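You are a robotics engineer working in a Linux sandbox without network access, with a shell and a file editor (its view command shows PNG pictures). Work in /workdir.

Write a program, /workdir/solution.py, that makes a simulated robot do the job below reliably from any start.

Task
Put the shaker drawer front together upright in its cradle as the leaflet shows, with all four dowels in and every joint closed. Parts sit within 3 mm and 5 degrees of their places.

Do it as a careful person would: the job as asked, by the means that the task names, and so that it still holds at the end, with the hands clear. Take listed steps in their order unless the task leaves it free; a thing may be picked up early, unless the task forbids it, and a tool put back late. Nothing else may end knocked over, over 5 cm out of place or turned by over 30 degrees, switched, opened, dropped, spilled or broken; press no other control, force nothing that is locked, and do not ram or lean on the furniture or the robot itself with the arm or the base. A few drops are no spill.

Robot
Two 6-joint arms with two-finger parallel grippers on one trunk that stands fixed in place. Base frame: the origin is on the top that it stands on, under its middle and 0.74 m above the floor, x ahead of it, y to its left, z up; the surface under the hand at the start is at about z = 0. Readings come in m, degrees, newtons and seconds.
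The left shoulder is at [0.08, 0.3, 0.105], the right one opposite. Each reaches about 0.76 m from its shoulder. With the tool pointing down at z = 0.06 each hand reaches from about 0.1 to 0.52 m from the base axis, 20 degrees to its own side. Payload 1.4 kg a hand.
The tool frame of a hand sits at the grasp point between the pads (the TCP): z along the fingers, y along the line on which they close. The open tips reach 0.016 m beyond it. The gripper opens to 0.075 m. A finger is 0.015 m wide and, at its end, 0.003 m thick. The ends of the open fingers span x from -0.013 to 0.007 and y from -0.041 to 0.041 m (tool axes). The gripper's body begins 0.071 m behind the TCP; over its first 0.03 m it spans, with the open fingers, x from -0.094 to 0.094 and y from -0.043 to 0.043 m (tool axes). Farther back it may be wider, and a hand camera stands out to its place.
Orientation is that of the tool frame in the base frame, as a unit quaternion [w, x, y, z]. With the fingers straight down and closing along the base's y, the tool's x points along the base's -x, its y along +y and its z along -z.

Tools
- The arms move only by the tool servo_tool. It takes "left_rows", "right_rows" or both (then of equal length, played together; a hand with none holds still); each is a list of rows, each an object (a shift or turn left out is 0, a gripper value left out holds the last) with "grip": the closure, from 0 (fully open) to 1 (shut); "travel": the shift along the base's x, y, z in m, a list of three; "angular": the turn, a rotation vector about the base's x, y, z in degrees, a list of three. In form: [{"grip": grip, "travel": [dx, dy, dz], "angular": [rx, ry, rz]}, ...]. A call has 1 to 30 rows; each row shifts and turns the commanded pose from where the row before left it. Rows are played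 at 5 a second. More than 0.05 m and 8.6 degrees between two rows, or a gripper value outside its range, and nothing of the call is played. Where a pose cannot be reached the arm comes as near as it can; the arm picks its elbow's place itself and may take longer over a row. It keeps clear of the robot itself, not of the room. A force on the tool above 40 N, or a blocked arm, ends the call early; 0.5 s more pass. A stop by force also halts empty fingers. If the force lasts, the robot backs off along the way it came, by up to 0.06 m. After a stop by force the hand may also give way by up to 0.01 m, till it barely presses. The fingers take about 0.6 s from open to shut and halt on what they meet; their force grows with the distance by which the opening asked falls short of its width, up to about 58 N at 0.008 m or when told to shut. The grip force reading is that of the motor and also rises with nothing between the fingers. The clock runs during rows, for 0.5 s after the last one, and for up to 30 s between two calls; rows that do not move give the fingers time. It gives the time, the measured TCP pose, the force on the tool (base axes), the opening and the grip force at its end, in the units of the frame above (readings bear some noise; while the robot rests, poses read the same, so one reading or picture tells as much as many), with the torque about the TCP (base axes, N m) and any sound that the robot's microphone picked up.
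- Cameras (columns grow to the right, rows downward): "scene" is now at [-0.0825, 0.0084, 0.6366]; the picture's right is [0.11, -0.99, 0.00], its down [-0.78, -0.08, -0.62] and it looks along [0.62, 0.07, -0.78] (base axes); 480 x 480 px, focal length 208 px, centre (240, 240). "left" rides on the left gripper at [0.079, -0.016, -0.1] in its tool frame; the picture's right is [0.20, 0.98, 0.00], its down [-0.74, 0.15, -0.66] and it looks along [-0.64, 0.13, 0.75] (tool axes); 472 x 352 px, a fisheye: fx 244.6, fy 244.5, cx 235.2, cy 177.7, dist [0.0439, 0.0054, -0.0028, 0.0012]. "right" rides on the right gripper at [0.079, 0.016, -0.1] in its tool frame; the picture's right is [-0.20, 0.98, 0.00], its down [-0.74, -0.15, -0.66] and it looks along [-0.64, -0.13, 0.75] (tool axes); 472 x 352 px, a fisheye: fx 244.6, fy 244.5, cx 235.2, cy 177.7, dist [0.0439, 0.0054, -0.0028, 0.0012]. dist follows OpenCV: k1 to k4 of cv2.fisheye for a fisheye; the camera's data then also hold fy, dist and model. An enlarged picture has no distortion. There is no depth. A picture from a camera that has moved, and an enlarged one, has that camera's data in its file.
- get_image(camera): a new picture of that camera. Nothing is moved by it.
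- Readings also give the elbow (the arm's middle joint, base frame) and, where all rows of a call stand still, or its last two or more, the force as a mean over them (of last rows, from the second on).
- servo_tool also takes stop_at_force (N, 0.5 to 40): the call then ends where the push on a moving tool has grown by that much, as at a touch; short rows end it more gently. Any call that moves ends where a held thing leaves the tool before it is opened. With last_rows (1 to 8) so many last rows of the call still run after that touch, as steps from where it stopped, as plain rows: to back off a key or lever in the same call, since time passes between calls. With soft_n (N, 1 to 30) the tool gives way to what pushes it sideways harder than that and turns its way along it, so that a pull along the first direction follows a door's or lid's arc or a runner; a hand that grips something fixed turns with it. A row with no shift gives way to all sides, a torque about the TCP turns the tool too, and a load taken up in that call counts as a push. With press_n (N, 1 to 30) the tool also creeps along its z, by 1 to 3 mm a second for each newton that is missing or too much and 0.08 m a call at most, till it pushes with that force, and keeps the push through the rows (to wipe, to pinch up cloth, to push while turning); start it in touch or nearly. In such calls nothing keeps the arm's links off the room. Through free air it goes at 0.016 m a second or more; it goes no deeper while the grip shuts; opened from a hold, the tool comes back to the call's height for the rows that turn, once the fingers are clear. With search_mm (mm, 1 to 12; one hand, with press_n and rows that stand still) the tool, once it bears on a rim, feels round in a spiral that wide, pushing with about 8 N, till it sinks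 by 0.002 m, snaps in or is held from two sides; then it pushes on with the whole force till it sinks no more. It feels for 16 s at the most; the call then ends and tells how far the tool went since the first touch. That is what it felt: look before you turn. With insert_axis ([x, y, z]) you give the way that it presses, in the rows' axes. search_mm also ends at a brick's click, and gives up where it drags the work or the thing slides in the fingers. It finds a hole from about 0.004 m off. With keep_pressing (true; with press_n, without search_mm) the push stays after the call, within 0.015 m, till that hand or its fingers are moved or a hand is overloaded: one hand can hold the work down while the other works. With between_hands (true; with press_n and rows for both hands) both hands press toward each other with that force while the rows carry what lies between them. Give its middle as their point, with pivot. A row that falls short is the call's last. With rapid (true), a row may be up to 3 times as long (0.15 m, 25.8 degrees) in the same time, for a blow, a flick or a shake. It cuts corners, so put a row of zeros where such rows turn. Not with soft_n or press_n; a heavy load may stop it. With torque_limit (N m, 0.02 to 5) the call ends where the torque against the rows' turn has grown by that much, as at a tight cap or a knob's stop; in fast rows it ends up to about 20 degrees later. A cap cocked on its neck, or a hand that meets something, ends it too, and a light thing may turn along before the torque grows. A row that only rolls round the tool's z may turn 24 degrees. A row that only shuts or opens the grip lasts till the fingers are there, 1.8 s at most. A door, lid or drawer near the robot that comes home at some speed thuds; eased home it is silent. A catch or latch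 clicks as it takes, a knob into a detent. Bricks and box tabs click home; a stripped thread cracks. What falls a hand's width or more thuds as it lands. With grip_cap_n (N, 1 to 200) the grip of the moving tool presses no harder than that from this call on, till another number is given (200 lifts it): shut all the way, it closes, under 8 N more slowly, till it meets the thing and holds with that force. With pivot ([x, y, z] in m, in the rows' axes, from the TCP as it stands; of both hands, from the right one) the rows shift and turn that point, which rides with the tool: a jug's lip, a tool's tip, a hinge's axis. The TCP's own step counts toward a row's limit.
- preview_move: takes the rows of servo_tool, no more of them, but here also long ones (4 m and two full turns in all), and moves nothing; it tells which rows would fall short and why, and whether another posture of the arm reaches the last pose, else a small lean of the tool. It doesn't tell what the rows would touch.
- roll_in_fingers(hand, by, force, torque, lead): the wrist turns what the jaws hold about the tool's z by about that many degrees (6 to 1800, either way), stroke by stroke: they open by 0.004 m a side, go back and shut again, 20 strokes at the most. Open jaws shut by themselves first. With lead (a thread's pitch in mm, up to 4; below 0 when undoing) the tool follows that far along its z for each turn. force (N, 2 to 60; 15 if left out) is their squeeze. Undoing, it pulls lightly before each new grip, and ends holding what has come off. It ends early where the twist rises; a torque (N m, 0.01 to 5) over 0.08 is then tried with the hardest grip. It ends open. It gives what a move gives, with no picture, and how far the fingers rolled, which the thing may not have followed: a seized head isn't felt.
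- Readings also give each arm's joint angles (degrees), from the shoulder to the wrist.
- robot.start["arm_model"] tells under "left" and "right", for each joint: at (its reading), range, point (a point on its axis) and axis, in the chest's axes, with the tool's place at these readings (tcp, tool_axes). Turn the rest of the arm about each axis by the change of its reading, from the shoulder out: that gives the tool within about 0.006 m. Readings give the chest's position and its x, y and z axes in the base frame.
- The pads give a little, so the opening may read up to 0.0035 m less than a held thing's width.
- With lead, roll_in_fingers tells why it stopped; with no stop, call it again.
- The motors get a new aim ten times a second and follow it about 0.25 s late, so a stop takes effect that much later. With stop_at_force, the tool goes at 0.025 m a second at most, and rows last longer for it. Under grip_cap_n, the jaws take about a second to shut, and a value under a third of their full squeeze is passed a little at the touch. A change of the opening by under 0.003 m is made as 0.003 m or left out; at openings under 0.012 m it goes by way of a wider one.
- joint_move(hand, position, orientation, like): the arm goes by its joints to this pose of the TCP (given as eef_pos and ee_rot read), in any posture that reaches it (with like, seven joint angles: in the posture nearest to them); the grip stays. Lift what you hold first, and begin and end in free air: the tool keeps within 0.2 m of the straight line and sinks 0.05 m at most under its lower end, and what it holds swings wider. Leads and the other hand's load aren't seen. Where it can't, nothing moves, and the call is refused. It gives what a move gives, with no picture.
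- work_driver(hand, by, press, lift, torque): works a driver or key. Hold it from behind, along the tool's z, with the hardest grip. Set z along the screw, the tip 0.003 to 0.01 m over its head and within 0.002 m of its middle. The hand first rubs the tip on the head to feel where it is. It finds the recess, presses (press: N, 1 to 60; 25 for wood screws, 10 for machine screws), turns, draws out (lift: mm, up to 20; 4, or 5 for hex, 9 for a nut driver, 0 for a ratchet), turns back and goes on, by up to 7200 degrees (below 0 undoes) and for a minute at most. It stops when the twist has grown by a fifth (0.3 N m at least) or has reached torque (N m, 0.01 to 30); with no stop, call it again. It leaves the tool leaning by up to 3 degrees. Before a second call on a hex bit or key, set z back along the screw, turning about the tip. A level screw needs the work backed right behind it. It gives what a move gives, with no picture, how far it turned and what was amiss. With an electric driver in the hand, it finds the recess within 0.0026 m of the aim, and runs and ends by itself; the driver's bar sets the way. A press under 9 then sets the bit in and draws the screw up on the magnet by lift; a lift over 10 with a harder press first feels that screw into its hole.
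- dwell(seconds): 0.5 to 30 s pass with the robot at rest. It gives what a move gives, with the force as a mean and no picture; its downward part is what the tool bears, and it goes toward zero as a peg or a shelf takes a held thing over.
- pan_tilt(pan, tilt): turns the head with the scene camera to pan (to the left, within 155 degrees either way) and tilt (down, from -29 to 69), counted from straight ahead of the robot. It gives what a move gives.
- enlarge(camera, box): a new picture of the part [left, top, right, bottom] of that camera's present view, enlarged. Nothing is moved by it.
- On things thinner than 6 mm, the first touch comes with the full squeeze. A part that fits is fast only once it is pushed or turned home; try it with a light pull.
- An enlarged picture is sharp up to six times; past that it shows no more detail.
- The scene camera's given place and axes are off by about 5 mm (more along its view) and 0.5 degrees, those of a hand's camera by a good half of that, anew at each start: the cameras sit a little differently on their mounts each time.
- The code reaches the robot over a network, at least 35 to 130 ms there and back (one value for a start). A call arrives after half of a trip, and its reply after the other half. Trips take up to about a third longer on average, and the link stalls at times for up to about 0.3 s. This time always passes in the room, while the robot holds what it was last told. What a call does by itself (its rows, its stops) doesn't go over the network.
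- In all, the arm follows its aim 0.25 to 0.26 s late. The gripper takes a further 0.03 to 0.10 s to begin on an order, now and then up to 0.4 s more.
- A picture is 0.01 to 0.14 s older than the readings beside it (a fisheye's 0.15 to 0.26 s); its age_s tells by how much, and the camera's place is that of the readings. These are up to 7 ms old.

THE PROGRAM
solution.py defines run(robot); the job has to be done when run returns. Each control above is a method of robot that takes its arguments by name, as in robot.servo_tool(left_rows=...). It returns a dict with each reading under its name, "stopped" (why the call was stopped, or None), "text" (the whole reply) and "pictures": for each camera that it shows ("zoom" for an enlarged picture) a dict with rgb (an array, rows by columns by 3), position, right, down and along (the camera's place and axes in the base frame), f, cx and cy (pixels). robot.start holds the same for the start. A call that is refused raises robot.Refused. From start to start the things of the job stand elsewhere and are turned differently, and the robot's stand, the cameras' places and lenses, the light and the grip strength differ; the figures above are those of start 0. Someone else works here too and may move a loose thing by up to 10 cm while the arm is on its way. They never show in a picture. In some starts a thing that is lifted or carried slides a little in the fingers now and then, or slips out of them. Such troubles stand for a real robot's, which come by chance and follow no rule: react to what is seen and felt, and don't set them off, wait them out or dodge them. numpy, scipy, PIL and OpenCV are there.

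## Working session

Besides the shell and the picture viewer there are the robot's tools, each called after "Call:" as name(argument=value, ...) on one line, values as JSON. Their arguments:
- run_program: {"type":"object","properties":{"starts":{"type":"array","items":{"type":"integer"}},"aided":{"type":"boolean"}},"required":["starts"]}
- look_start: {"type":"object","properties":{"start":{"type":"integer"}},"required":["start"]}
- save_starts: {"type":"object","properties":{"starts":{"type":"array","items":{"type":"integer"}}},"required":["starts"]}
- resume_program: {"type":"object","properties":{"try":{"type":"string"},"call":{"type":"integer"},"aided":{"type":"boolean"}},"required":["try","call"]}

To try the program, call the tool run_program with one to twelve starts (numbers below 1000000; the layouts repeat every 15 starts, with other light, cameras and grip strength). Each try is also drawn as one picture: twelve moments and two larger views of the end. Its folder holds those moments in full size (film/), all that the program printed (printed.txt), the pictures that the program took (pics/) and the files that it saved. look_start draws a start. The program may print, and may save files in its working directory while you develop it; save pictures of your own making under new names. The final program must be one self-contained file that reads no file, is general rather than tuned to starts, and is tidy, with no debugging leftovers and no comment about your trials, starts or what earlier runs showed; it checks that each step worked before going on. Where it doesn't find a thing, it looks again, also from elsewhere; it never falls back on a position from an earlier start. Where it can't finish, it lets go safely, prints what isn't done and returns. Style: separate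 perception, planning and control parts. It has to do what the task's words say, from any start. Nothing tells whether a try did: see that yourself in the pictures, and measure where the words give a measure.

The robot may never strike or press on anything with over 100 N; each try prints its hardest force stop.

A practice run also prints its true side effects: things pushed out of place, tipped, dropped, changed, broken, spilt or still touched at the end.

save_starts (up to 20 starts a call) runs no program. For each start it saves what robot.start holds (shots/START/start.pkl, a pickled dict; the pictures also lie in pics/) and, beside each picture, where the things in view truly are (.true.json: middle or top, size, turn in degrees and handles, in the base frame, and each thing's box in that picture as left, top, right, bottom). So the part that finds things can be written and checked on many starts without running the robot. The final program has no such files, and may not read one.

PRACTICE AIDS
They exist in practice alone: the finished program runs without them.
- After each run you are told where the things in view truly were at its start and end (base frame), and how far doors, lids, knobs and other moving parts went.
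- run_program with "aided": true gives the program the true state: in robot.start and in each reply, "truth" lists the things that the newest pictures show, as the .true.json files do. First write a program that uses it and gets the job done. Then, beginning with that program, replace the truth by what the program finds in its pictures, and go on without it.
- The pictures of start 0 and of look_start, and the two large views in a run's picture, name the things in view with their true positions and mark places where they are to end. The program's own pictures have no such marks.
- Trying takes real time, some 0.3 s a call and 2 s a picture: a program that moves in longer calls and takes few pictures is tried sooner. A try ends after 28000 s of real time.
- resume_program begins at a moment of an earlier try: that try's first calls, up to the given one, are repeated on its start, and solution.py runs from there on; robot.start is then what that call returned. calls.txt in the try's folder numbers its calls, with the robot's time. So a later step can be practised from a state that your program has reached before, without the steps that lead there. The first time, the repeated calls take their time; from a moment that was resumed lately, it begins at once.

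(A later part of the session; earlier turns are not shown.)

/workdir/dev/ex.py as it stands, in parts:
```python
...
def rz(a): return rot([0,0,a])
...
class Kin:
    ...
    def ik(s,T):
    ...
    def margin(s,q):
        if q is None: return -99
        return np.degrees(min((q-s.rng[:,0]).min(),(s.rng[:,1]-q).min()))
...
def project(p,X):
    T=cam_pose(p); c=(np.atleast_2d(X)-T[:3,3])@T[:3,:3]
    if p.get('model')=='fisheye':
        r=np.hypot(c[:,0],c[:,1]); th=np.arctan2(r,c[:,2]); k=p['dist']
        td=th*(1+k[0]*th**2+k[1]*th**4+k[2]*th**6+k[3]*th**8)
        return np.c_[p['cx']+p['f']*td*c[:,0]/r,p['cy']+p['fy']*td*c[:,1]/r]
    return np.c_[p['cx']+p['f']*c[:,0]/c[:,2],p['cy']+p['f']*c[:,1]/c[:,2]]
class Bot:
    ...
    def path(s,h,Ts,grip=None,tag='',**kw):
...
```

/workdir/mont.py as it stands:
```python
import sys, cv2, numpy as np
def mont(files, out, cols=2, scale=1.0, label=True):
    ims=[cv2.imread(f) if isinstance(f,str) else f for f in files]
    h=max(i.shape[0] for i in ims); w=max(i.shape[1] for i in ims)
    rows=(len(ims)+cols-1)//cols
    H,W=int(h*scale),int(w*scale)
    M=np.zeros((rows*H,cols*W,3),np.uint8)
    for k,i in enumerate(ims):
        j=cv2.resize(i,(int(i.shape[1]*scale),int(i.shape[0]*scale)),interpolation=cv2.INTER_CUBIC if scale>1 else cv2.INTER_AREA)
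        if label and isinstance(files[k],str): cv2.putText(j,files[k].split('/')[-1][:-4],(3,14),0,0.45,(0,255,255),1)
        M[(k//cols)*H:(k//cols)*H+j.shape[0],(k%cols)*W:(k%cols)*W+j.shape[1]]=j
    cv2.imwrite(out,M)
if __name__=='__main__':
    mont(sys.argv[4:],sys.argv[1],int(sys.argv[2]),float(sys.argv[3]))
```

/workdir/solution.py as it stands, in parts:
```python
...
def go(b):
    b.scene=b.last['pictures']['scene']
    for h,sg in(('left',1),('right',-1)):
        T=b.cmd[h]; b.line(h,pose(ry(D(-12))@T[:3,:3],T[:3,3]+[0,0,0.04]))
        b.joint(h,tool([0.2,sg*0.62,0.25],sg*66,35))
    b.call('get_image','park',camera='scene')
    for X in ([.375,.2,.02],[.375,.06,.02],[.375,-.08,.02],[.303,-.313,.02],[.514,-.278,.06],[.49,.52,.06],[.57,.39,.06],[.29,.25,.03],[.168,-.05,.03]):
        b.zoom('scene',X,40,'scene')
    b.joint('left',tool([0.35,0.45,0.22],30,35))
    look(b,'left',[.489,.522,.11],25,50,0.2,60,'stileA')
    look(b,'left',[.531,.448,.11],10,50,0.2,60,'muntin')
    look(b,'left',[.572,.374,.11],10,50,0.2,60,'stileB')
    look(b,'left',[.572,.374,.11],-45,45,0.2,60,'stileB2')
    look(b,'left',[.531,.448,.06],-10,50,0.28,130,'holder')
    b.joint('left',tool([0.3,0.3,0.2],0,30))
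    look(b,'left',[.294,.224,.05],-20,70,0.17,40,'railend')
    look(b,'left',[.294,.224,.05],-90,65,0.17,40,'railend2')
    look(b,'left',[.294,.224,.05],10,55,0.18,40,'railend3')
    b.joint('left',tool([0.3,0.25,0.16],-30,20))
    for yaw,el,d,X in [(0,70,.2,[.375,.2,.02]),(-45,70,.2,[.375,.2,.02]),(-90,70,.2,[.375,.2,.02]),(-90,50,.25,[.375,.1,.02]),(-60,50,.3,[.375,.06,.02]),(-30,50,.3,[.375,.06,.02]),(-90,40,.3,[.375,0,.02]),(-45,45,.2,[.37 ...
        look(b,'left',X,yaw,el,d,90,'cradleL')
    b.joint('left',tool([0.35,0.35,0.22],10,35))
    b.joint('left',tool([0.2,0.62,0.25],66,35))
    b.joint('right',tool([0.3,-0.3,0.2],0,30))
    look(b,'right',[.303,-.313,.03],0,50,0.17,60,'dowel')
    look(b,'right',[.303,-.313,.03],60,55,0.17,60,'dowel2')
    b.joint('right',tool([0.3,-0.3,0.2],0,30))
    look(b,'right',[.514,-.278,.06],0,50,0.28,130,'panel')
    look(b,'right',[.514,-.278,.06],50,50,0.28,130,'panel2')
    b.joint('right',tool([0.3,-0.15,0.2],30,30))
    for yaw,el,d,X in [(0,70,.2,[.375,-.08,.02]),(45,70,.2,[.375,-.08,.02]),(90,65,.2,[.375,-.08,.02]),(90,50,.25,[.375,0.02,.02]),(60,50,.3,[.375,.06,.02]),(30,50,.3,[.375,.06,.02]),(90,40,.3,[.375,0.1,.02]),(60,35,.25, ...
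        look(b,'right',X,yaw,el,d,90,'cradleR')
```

```bash
cd /workdir && sed -i "s/25,50,0.2,60,'stileA'/25,35,0.18,60,'stileA'/; s/10,50,0.2,60,'muntin'/10,35,0.18,60,'muntin'/; s/10,50,0.2,60,'stileB'/10,35,0.18,60,'stileB'/; s/-45,45,0.2,60,'stileB2'/-20,33,0.18,60,'stileB2'/; s/-10,50,0.28,130,'holder'/-10,40,0.28,130,'holder'/; s/50,50,0.28,130,'panel2'/40,40,0.3,130,'panel2'/; s/tool(\[0.35,0.45,0.22\],30,35)/tool([0.35,0.45,0.2],30,35)/" solution.py && python3 - <<'EOF' | head -14
import sys; sys.path.insert(0,'/workdir'); import pickle, solution, numpy as np
from ex import *
class Fake:
    start=pickle.load(open('/workdir/shots/1/start.pkl','rb'))
    def __getattr__(s,n): return lambda **k: {'stopped':None}
b=Bot(Fake()); solution.go(b)
print([ (l[1],round(b.kin[h].margin(b.kin[h].ik(l[5][h])))) for l in b.log if l[0]=='servo_tool' for h in b.kin if h+'_rows' in l[2]],file=sys.stderr)
EOF
```

```text
stileA [0.465 0.515 0.176] 36.3
muntin [0.506 0.448 0.176] 34.8
stileB [0.547 0.374 0.176] 32.5
stileB2 [0.548 0.387 0.175] 27.9
holder [0.437 0.462 0.192] 20.6
railend [0.315 0.221 0.109] 15.5
railend2 [0.299 0.208 0.11 ] 17.4
railend3 [0.292 0.228 0.12 ] 25.2
cradleL [0.386 0.203 0.107] 11.1
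cradleL [0.384 0.195 0.107] 11.2
cradleL [0.378 0.189 0.107] 13.8
cradleL [0.374 0.152 0.143] 13.9
cradleL [0.329 0.131 0.182] 16.6
cradleL [0.3   0.098 0.182] 19.0[('', 15), ('', 23), ('', 12), ('', 23), ('', 34), ('stileA', 36), ('muntin', 35), ('stileB', 32), ('stileB2', 28), ('holder', 21), ('', 23), ('railend', 15), ('railend2', 17), ('railend3', 25), ('', 22), ('cradleL', 11), ('cradleL', 11), ('cradleL', 14), ('cradleL', 14), ('cradleL', 17), ('cradleL', 19), ('cradleL', 16), ('cradleL', 35), ('cradleL', 4), ('cradleL', 10), ('', 28), ('', 23), ('', 23), ('dowel', 38), ('dowel2', 26), ('', 23), ('panel', 10), ('panel2', 13), ('', 26), ('cradleR', 5), ('cradleR', 3), ('cradleR', 11), ('cradleR', 14), ('cradleR', 15), ('cradleR', 13), ('cradleR', 20), ('cradleR', 43), ('cradleR', 3), ('cradleR', 3)]
```

Call:
run_program(starts=[1])

```text
start 1: the program ran to its end; ended at 92 s after 118 calls; force stops 0; side effects: none; picture: runs/006_start1/film.png
truly, at the start (base frame, m): grooved rail middle [0.291, 0.389, 0.025], turned -89.0 degrees; grooved rail middle [0.168, -0.18, 0.025], turned -90.0 degrees; middle muntin middle [0.531, 0.448, 0.064], turned -61.0 degrees; end stile middle [0.489, 0.522, 0.064], turned -61.0 degrees; inset panel middle [0.472, -0.277, 0.06], turned -92.0 degrees; wooden dowel middle [0.303, -0.253, 0.025], turned 0.0 degrees; wooden dowel middle [0.303, -0.333, 0.025], turned 0.0 degrees; end stile middle [0.572, 0.374, 0.064], turned 119.0 degrees; inset panel middle [0.556, -0.28, 0.06], turned -92.0 degrees; wooden dowel middle [0.303, -0.293, 0.025], turned 0.0 degrees; wooden dowel middle [0.303, -0.373, 0.025], turned 0.0 degrees; dowel holder middle [0.303, -0.313, 0.01], turned -90.0 degrees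; panel holder middle [0.514, -0.278, 0.013], turned -92.0 degrees; stile holder middle [0.531, 0.448, 0.01], turned -61.0 degrees; leaflet middle [0.562, 0.047, 0.133], turned -94.0 degrees
truly, at the end (base frame, m): grooved rail middle [0.291, 0.389, 0.025], turned -89.0 degrees; grooved rail middle [0.168, -0.18, 0.025], turned -90.0 degrees; middle muntin middle [0.531, 0.448, 0.064], turned -61.0 degrees; end stile middle [0.489, 0.522, 0.064], turned -61.0 degrees; inset panel middle [0.472, -0.277, 0.06], turned -92.0 degrees; wooden dowel middle [0.303, -0.253, 0.025], turned 0.0 degrees; wooden dowel middle [0.303, -0.333, 0.025], turned 0.0 degrees; end stile middle [0.572, 0.374, 0.064], turned 119.0 degrees; inset panel middle [0.556, -0.28, 0.06], turned -92.0 degrees; wooden dowel middle [0.303, -0.293, 0.025], turned 0.0 degrees; wooden dowel middle [0.303, -0.373, 0.025], turned 0.0 degrees; leaflet middle [0.562, 0.047, 0.133], turned -94.0 degrees; dowel holder middle [0.303, -0.313, 0.01], turned -90.0 degrees; panel holder middle [0.514, -0.278, 0.013], turned -92.0 degrees; stile holder middle [0.531, 0.448, 0.01], turned -61.0 degrees
truly, parts that move: kitchen light switch turns from -25 (shut) to 25 (open) degrees: 25 at the start, 25 to 25 on the way, 25 at the end; dining light switch turns from -25 (shut) to 25 (open) degrees: 25 at the start, 25 to 25 on the way, 25 at the end
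stileA [0.465 0.515 0.176] 36.3
muntin [0.506 0.448 0.176] 34.8
stileB [0.547 0.374 0.176] 32.5
stileB2 [0.548 0.387 0.175] 27.9
holder [0.437 0.462 0.192] 20.6
railend [0.315 0.221 0.109] 15.5
railend2 [0.299 0.208 0.11 ] 17.4
railend3 [0.292 0.228 0.12 ] 25.2
cradleL [0.386 0.203 0.107] 11.1
cradleL [0.384 0.195 0.107] 11.2
cradleL [0.378 0.189 0.107] 13.8
cradleL [0.374 0.152 0.143] 13.9
cradleL [0.329 0.131 0.182] 16.6
cradleL [0.3   0.098 0.182] 19.0
cradleL [0.371 0.111 0.165] 16.3
cradleL [ 0.358 -0.059  0.103] 34.9
cradleL [0.388 0.139 0.147] 3.8
cradleL [0.305 0.146 0.188] 9.8
cradleL [0.325 0.127 0.194] 0.5
dowel [ 0.302 -0.317  0.092] 37.8
dowel2 [ 0.308 -0.311  0.092] 25.6
panel [ 0.442 -0.274  0.206] 10.0
panel2 [ 0.425 -0.345  0.204] 13.4
cradleR [ 0.385 -0.082  0.107] 4.7
cradleR [ 0.383 -0.074  0.107] 2.9
cradleR [ 0.377 -0.078  0.107] 11.4
cradleR [ 0.373 -0.033  0.143] 14.3
cradleR [ 0.328 -0.011  0.181] 15.1
cradleR [0.299 0.023 0.181] 12.8
cradleR [ 0.369 -0.011  0.164] 19.6
cradleR [0.332 0.129 0.125] 43.1
cradleR [ 0.391 -0.03   0.143] 2.6
cradleR [ 0.305 -0.024  0.188] 2.7
cradleR [ 0.311 -0.001  0.188] -6.4
```

```bash
cd /workdir && python3 - <<'EOF'
import sys; sys.path.insert(0,'/workdir/dev')
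import pickle, cv2
from mont import mont
L=pickle.load(open('runs/006_start1/log.pkl','rb'))
def ims(f): 
    o=[]
    for i,l in enumerate(L):
        if f(l):
            for c,p in l[3]['pictures'].items():
                im=p['rgb'][:,:,::-1].copy(); cv2.putText(im,f'{i} {l[1]}',(3,14),0,0.5,(0,255,255),1); o.append(im)
    return o
mont(ims(lambda l:l[0]=='enlarge' and l[1][:4] in('stil','munt','rail','dowe')),'view/a.png',3,1.15)
mont(ims(lambda l:l[0]=='enlarge' and l[1][:4] in('scen',)),'view/b.png',3,1.0)
mont(ims(lambda l:l[0]=='get_image' and l[1][:4] in('crad',))[::2],'view/c.png',4,1.0)
print([(i,l[0],l[1],list(l[3]['pictures'])) for i,l in enumerate(L) if l[0]=='servo_tool' and l[3]['pictures']])
EOF
```

```text
[]
```

View /workdir/view/a.png

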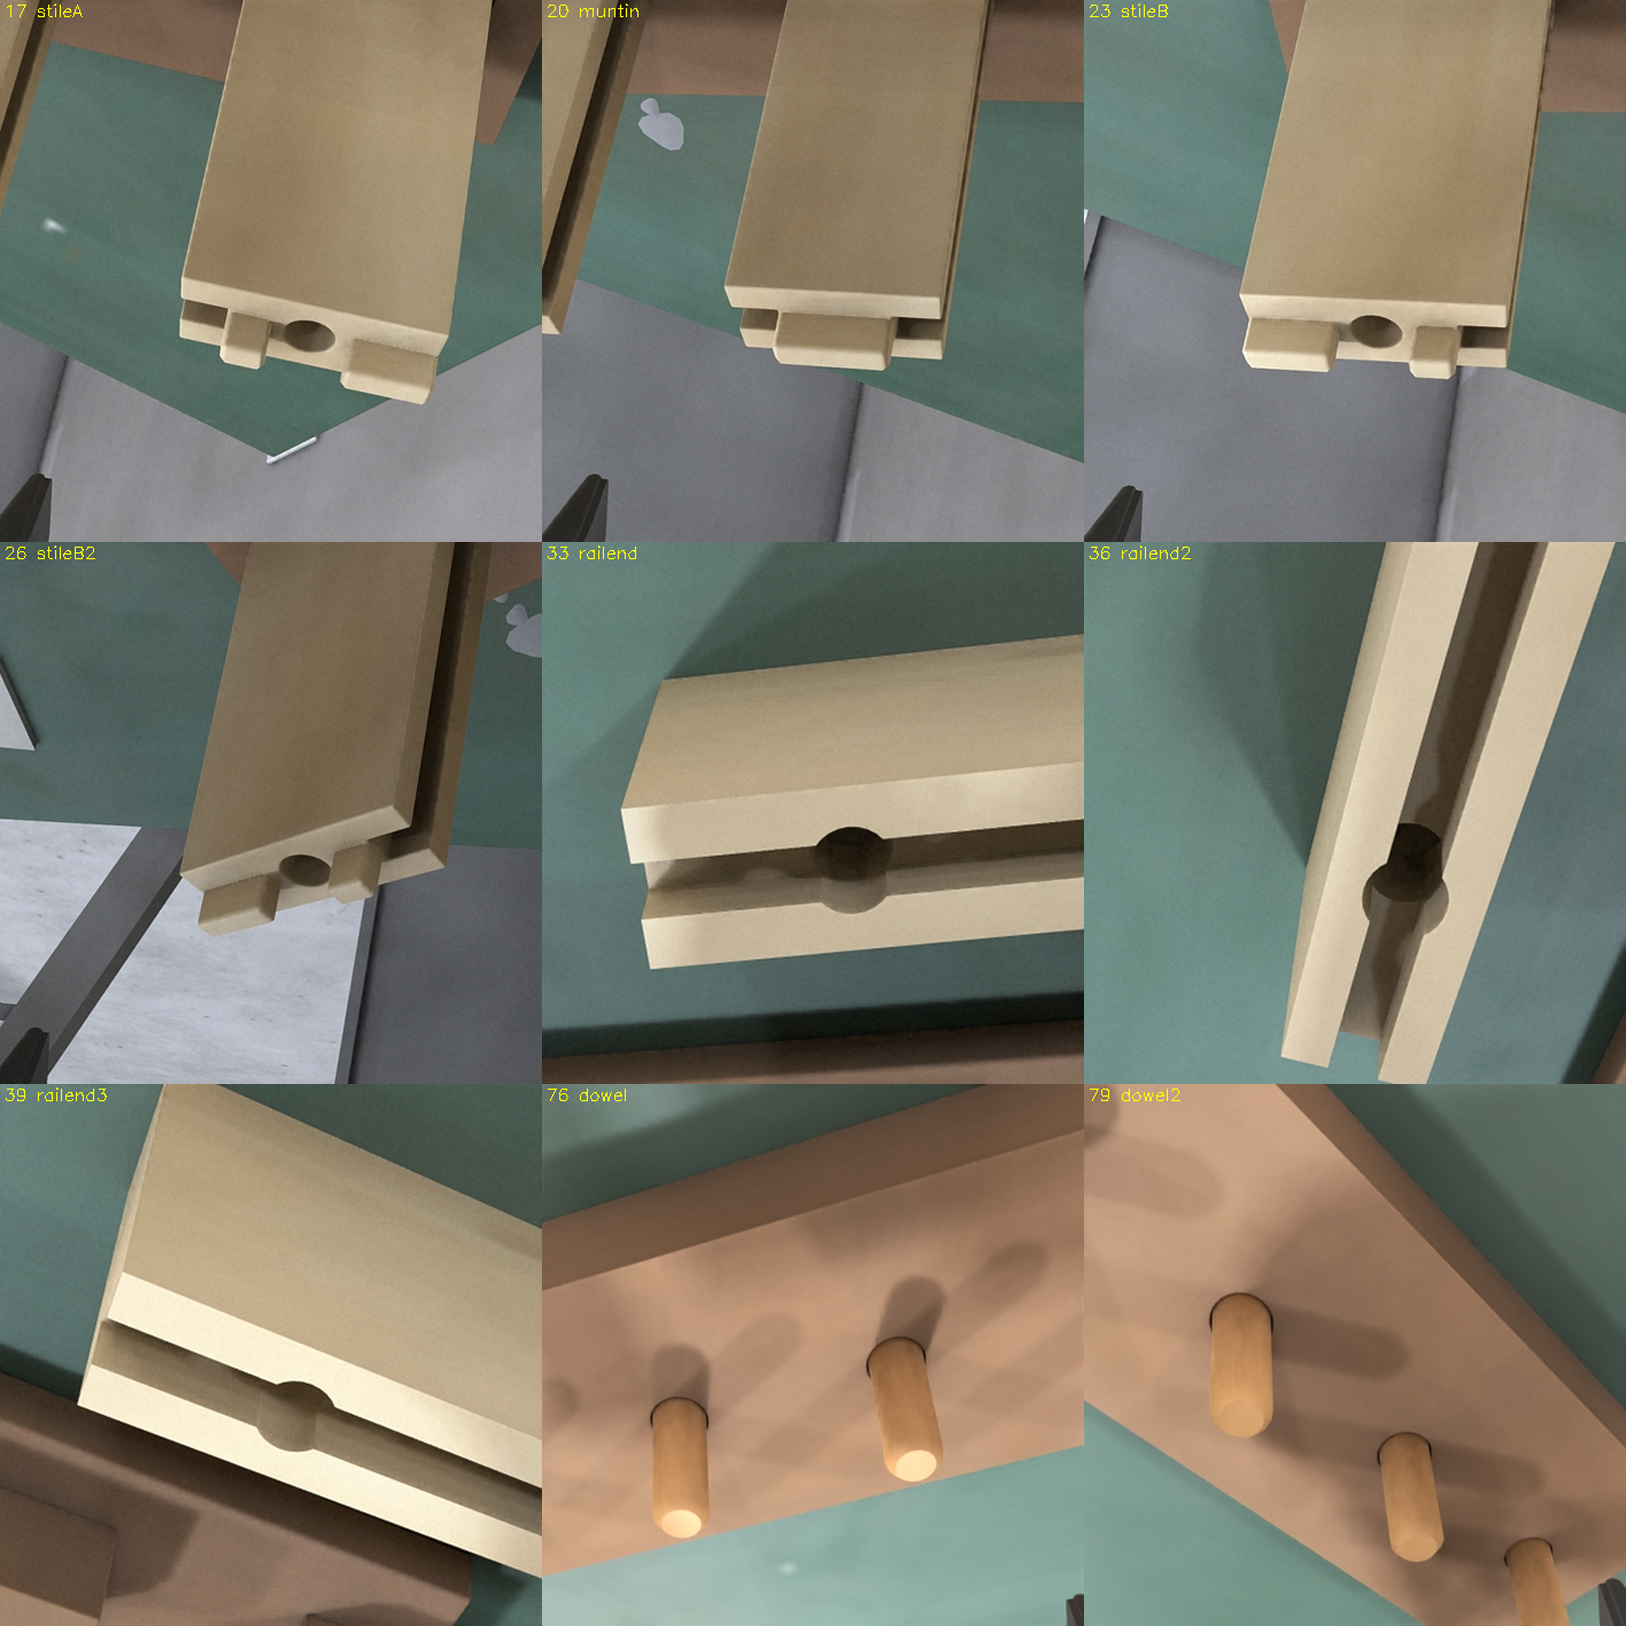

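View /workdir/view/b.png

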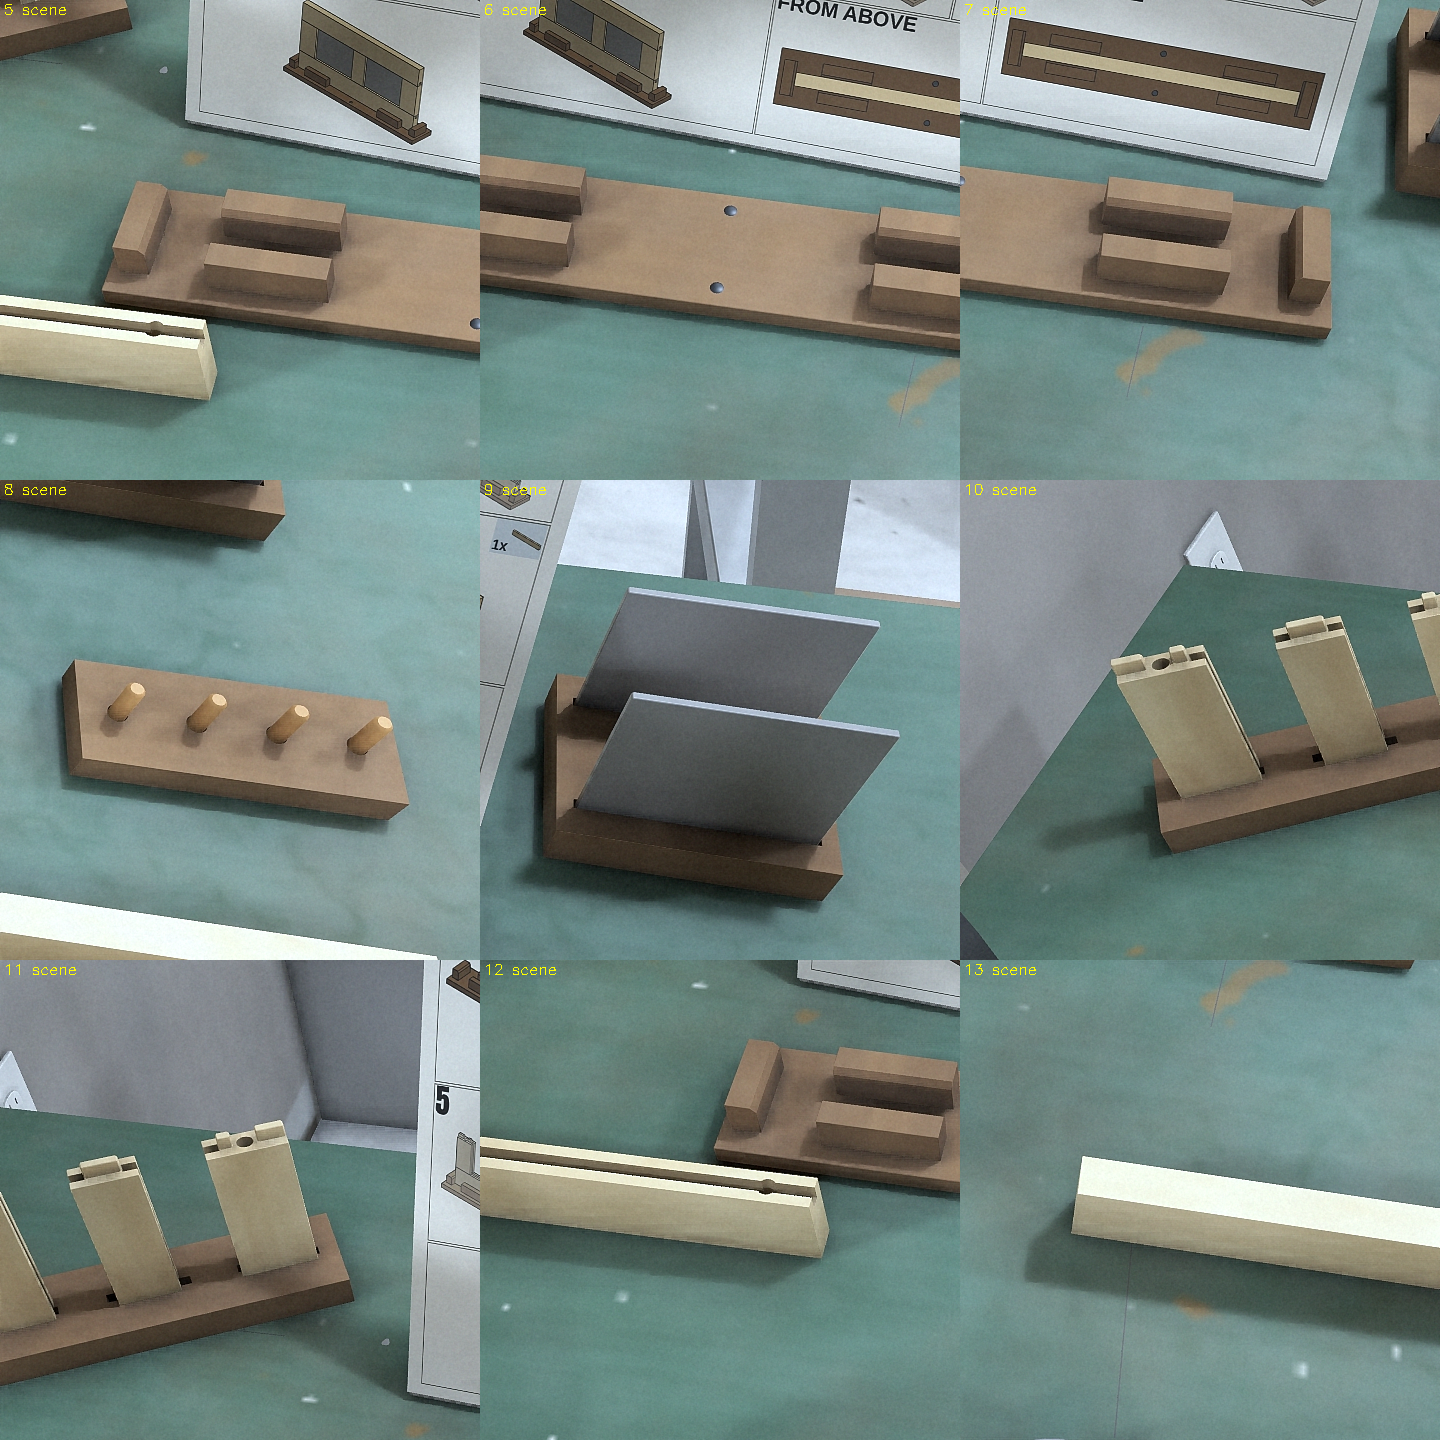

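View /workdir/view/c.png

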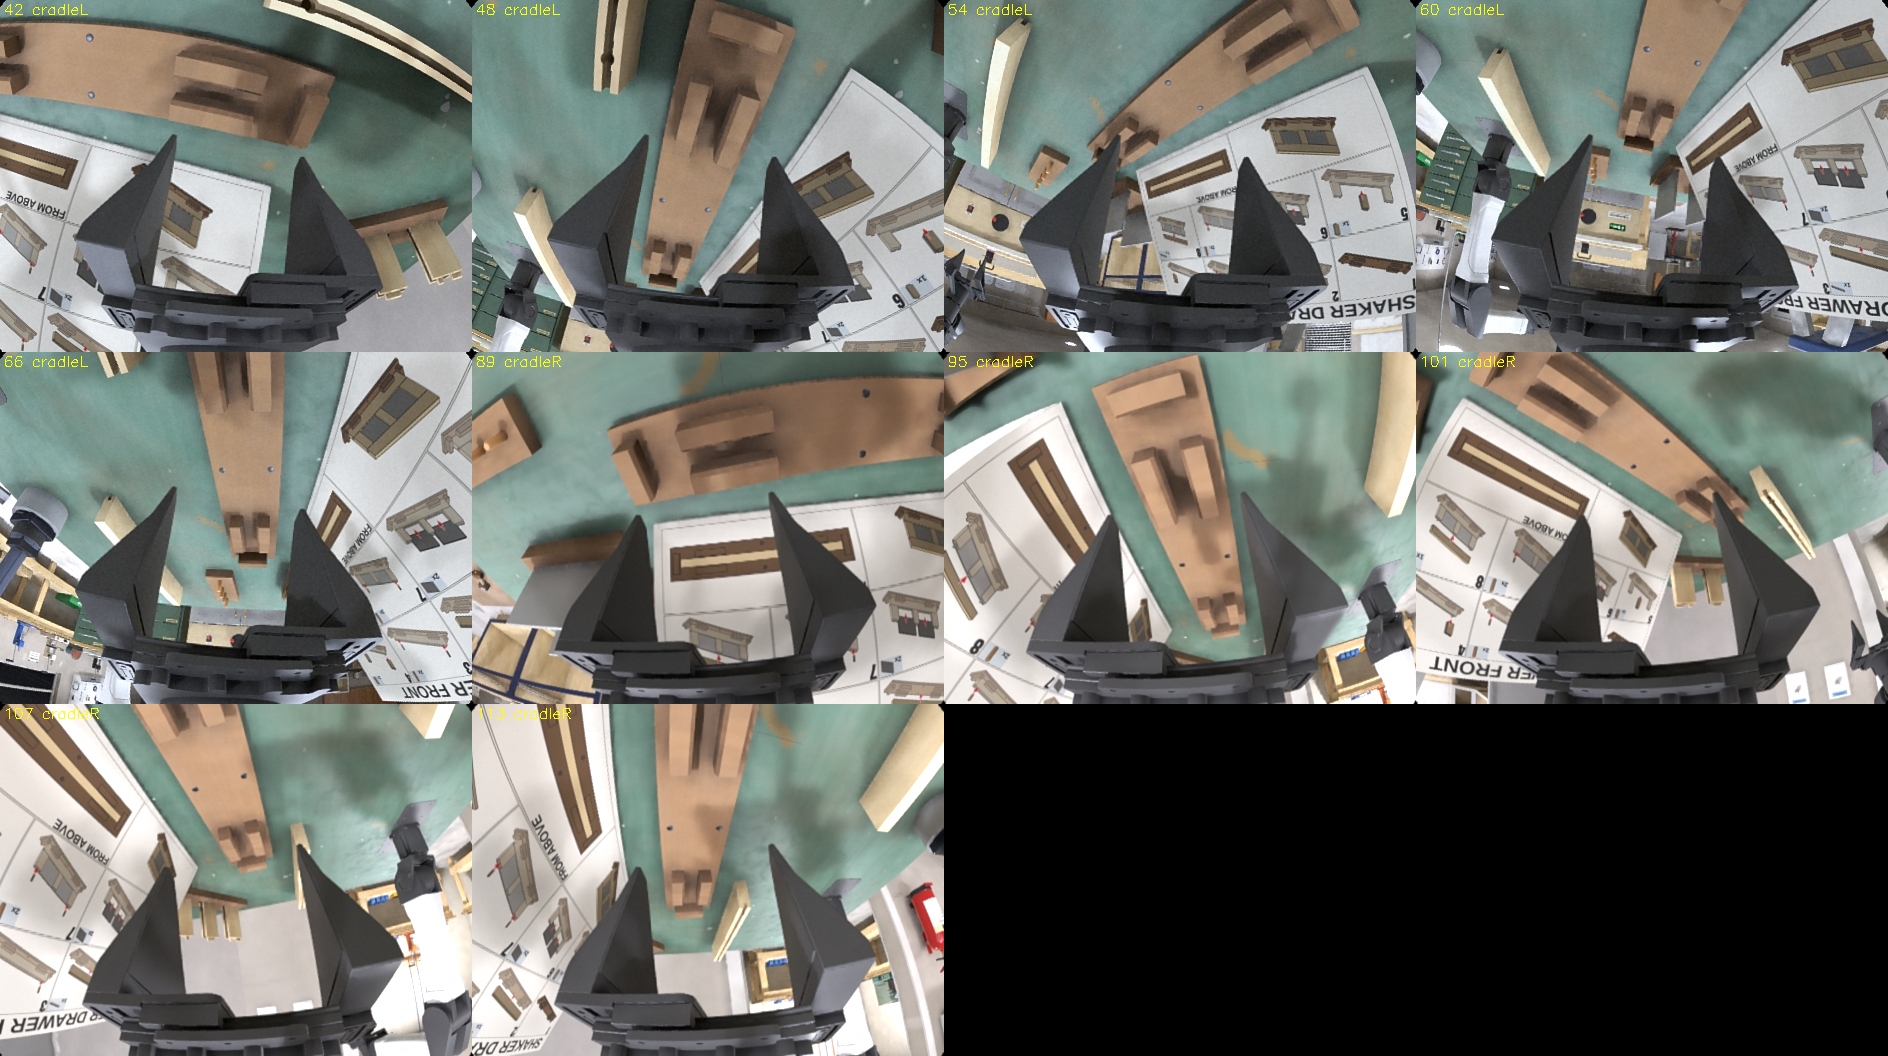

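```bash
cd /workdir && python3 - <<'EOF'
import sys; sys.path.insert(0,'/workdir/dev')
import pickle, cv2, numpy as np
from mont import mont
L=pickle.load(open('runs/006_start1/log.pkl','rb'))
a=L[7][3]['pictures']['zoom']['rgb'][160:350,120:390,::-1]; b=L[5][3]['pictures']['zoom']['rgb'][160:350,90:360,::-1]
mont([a,b],'view/a.png',1,4)
def ims(f): 
    o=[]
    for i,l in enumerate(L):
        if f(l):
            for c,p in l[3]['pictures'].items():
                im=p['rgb'][:,:,::-1].copy(); cv2.putText(im,f'{i} {l[1]}',(3,14),0,0.5,(0,255,255),1); o.append(im)
    return o
z=ims(lambda l:l[0]=='enlarge' and l[1][:4] in('crad',))
mont([z[i] for i in (0,1,2,7,10,11,12,17)],'view/b.png',4,1.0)
EOF
```

```text
(no output)
```

View /workdir/view/a.png

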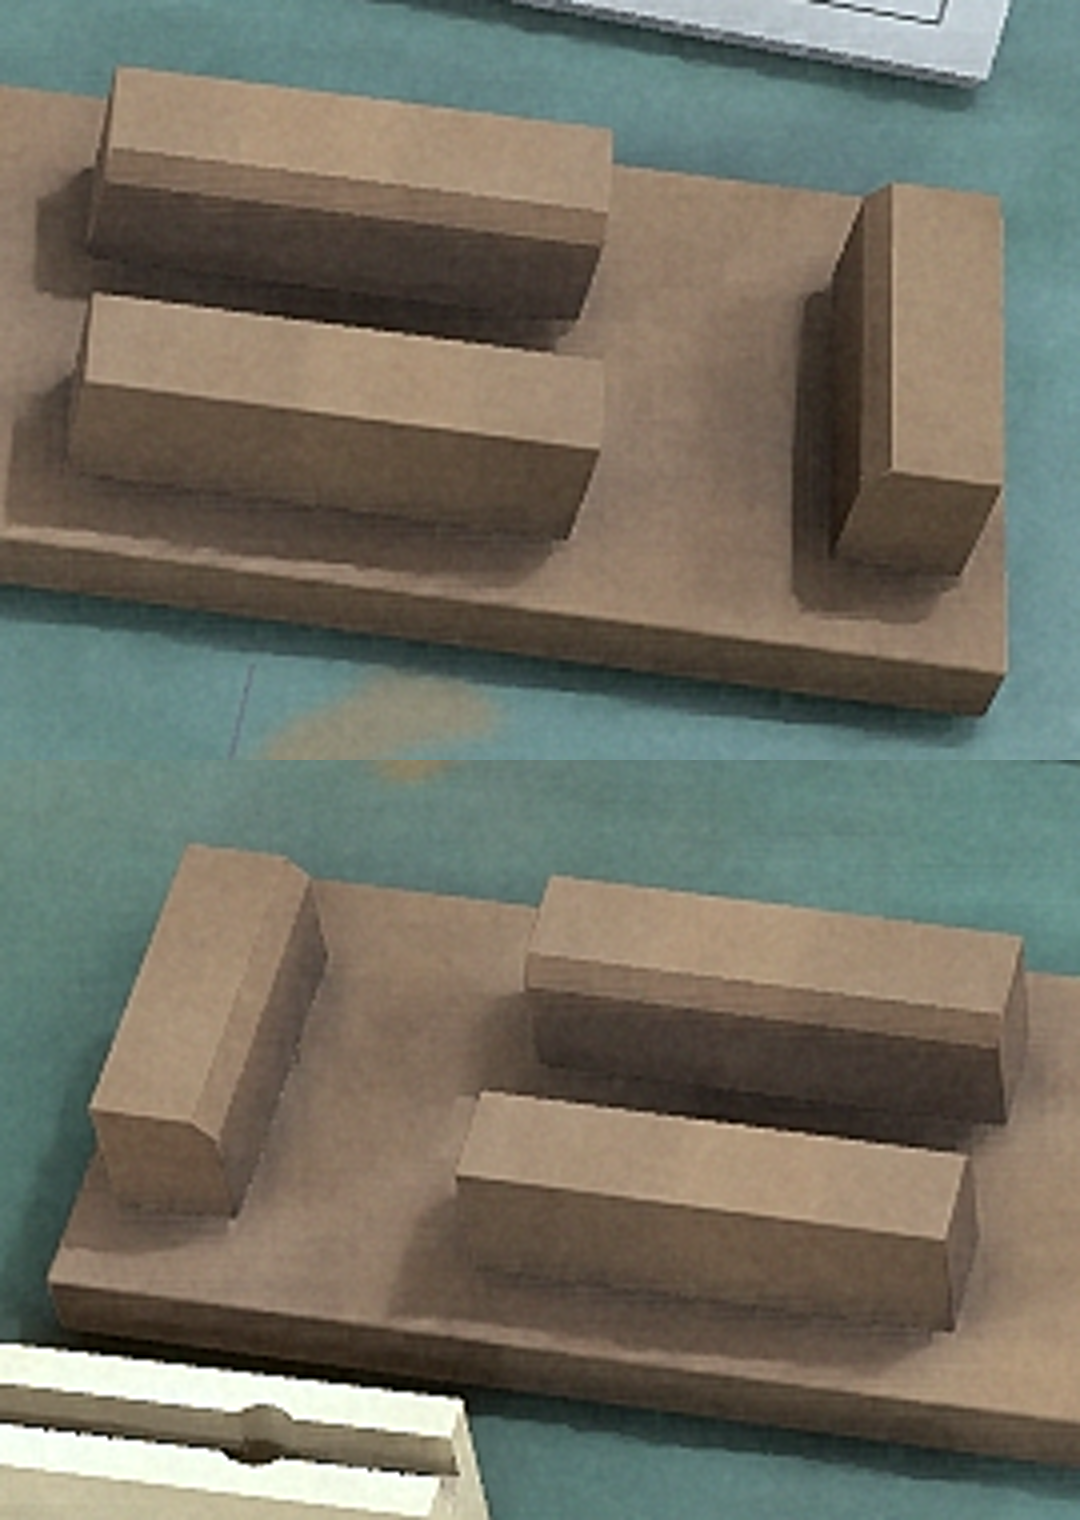

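View /workdir/view/b.png

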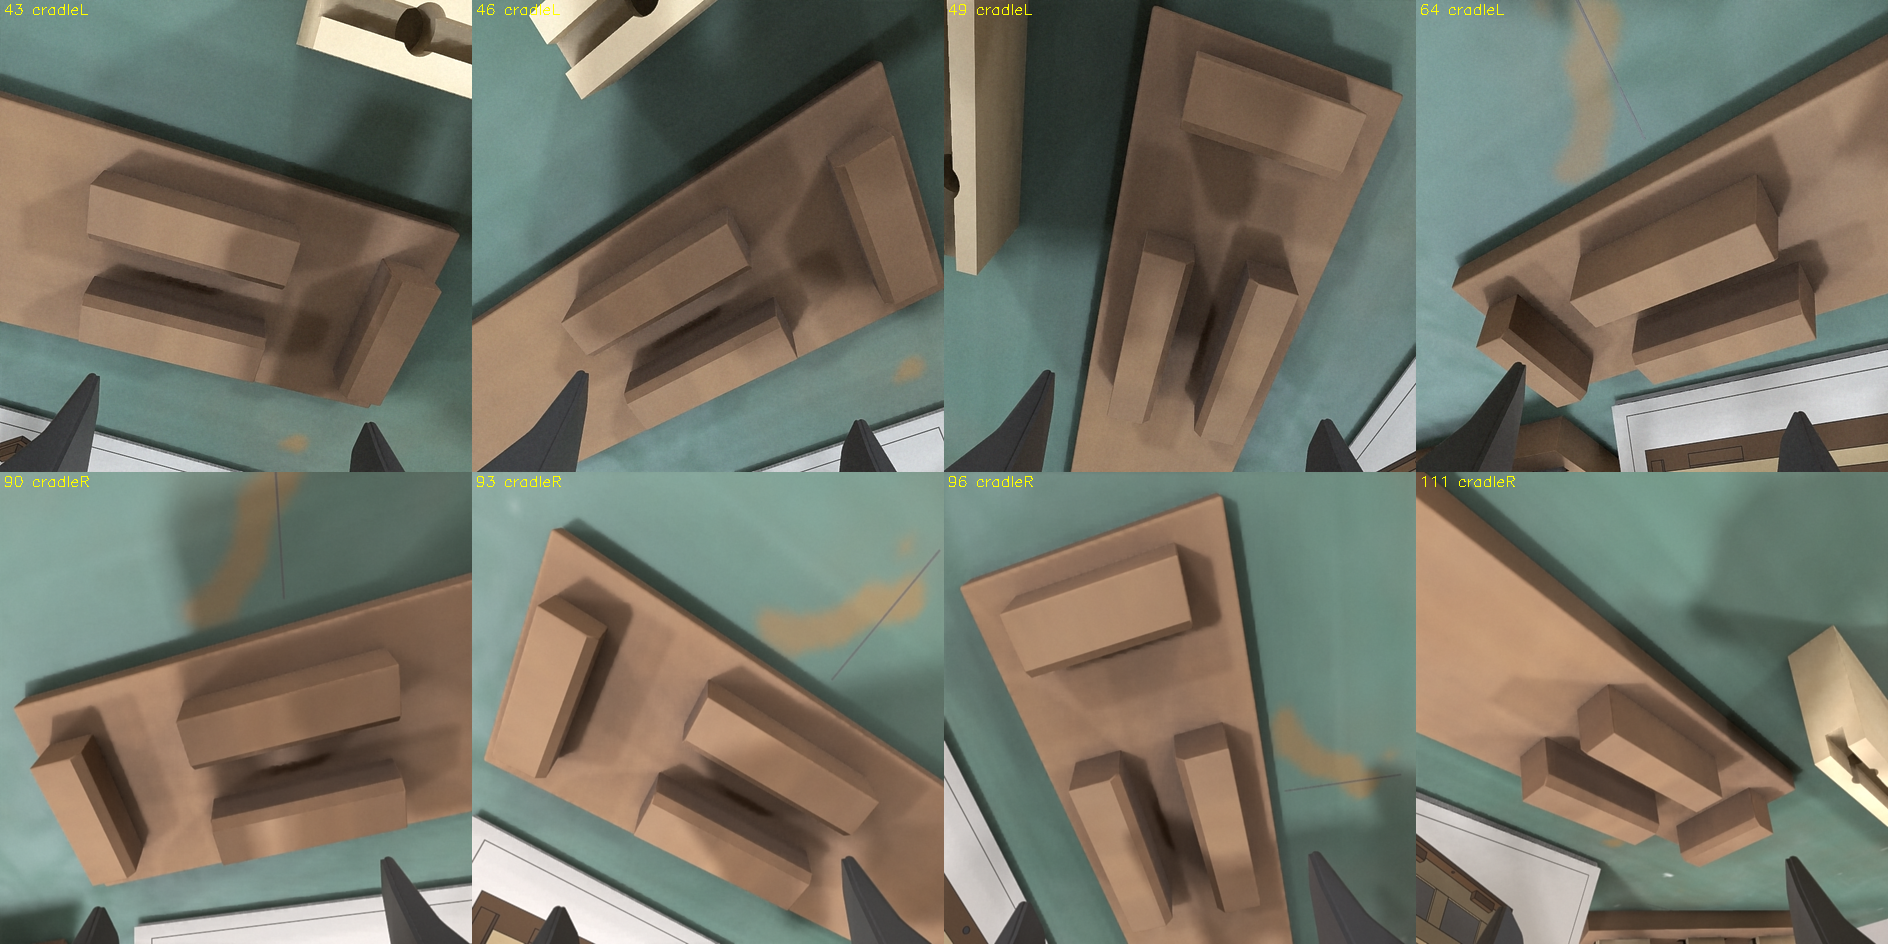

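```bash
cd /workdir && python3 - <<'EOF'
import sys; sys.path.insert(0,'/workdir/dev')
from ex import *
from scipy.optimize import least_squares
L=pickle.load(open('runs/006_start1/log.pkl','rb'))
A=L[7][3]['pictures']['zoom']; B=L[5][3]['pictures']['zoom']
names='cx cy yaw z0 L W h H a b gi go ch ei eo ew He'.split()
x0=np.array([.375,.06,0,0,.21,.04,.012,.035,.09,.15,.01,.025,.003,.19,.205,.025,.035])
def res(x):
    cx,cy,yaw,z0,Lh,W,h,H,a,b,gi,go,ch,ei,eo,ew,He=x
    pa=[((-W,-Lh,h),(1005,672)),((-W,-Lh,0),(982,716)),((go,-a,H),(118,68)),((go,-b,H),(611,130)),((gi+ch,-a,H),(112,147)),((gi+ch,-b,H),(607,212)),((gi,-b,H-ch),(602,246)),((gi,-b,h),(578,320)),((-gi-ch,-a,H),(93,294)),((-gi-ch,-b,H),(603,361)),((-go,-a,H),(85,380)),((-go,-b,H),(599,450)),((-go,-b,h),(567,539)),((ew,-ei-ch,He),(892,184)),((ew,-eo,He),(1001,197)),((-ew,-ei-ch,He),(892,470)),((-ew,-eo,He),(1002,484)),((-ew,-eo,h),(958,575)),((-ew,-ei,h),(833,556))]
    pb=[((-W,Lh,h),(48,1278)),((-W,Lh,0),(62,1324)),((go,b,H),(549,876)),((go,a,H),(1023,936)),((-gi-ch,b,H),(481,1093)),((-gi-ch,a,H),(967,1154)),((-go,b,H),(457,1176)),((-go,a,H),(946,1239)),((-go,a,h),(951,1331)),((ew,eo,He),(188,843)),((ew,ei+ch,He),(288,856)),((-ew,eo,He),(91,1107)),((-ew,ei+ch,He),(193,1119)),((-ew,ei,He-ch),(218,1141)),((-ew,ei,h),(235,1217))]
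    o=[]
    for P,pts,off in((A,pa,(120,160)),(B,pb,(90,160-190))):
        X=np.array([p[0] for p in pts])@rz(yaw).T+[cx,cy,z0]
        o.append((project(P,X)-(np.array([p[1] for p in pts])/4+off)).ravel())
    return np.r_[np.concatenate(o),z0*1e4]
s=least_squares(res,x0); print({n:round(v*1000,1) for n,v in zip(names,s.x)},np.abs(s.fun).max())
EOF
```

```text
{'cx': np.float64(376.7), 'cy': np.float64(60.8), 'yaw': np.float64(1.5), 'z0': np.float64(0.0), 'L': np.float64(213.1), 'W': np.float64(39.8), 'h': np.float64(11.0), 'H': np.float64(32.0), 'a': np.float64(84.7), 'b': np.float64(153.7), 'gi': np.float64(9.7), 'go': np.float64(27.5), 'ch': np.float64(3.0), 'ei': np.float64(189.5), 'eo': np.float64(207.0), 'ew': np.float64(24.6), 'He': np.float64(32.2)} 1.0340090883249786
```

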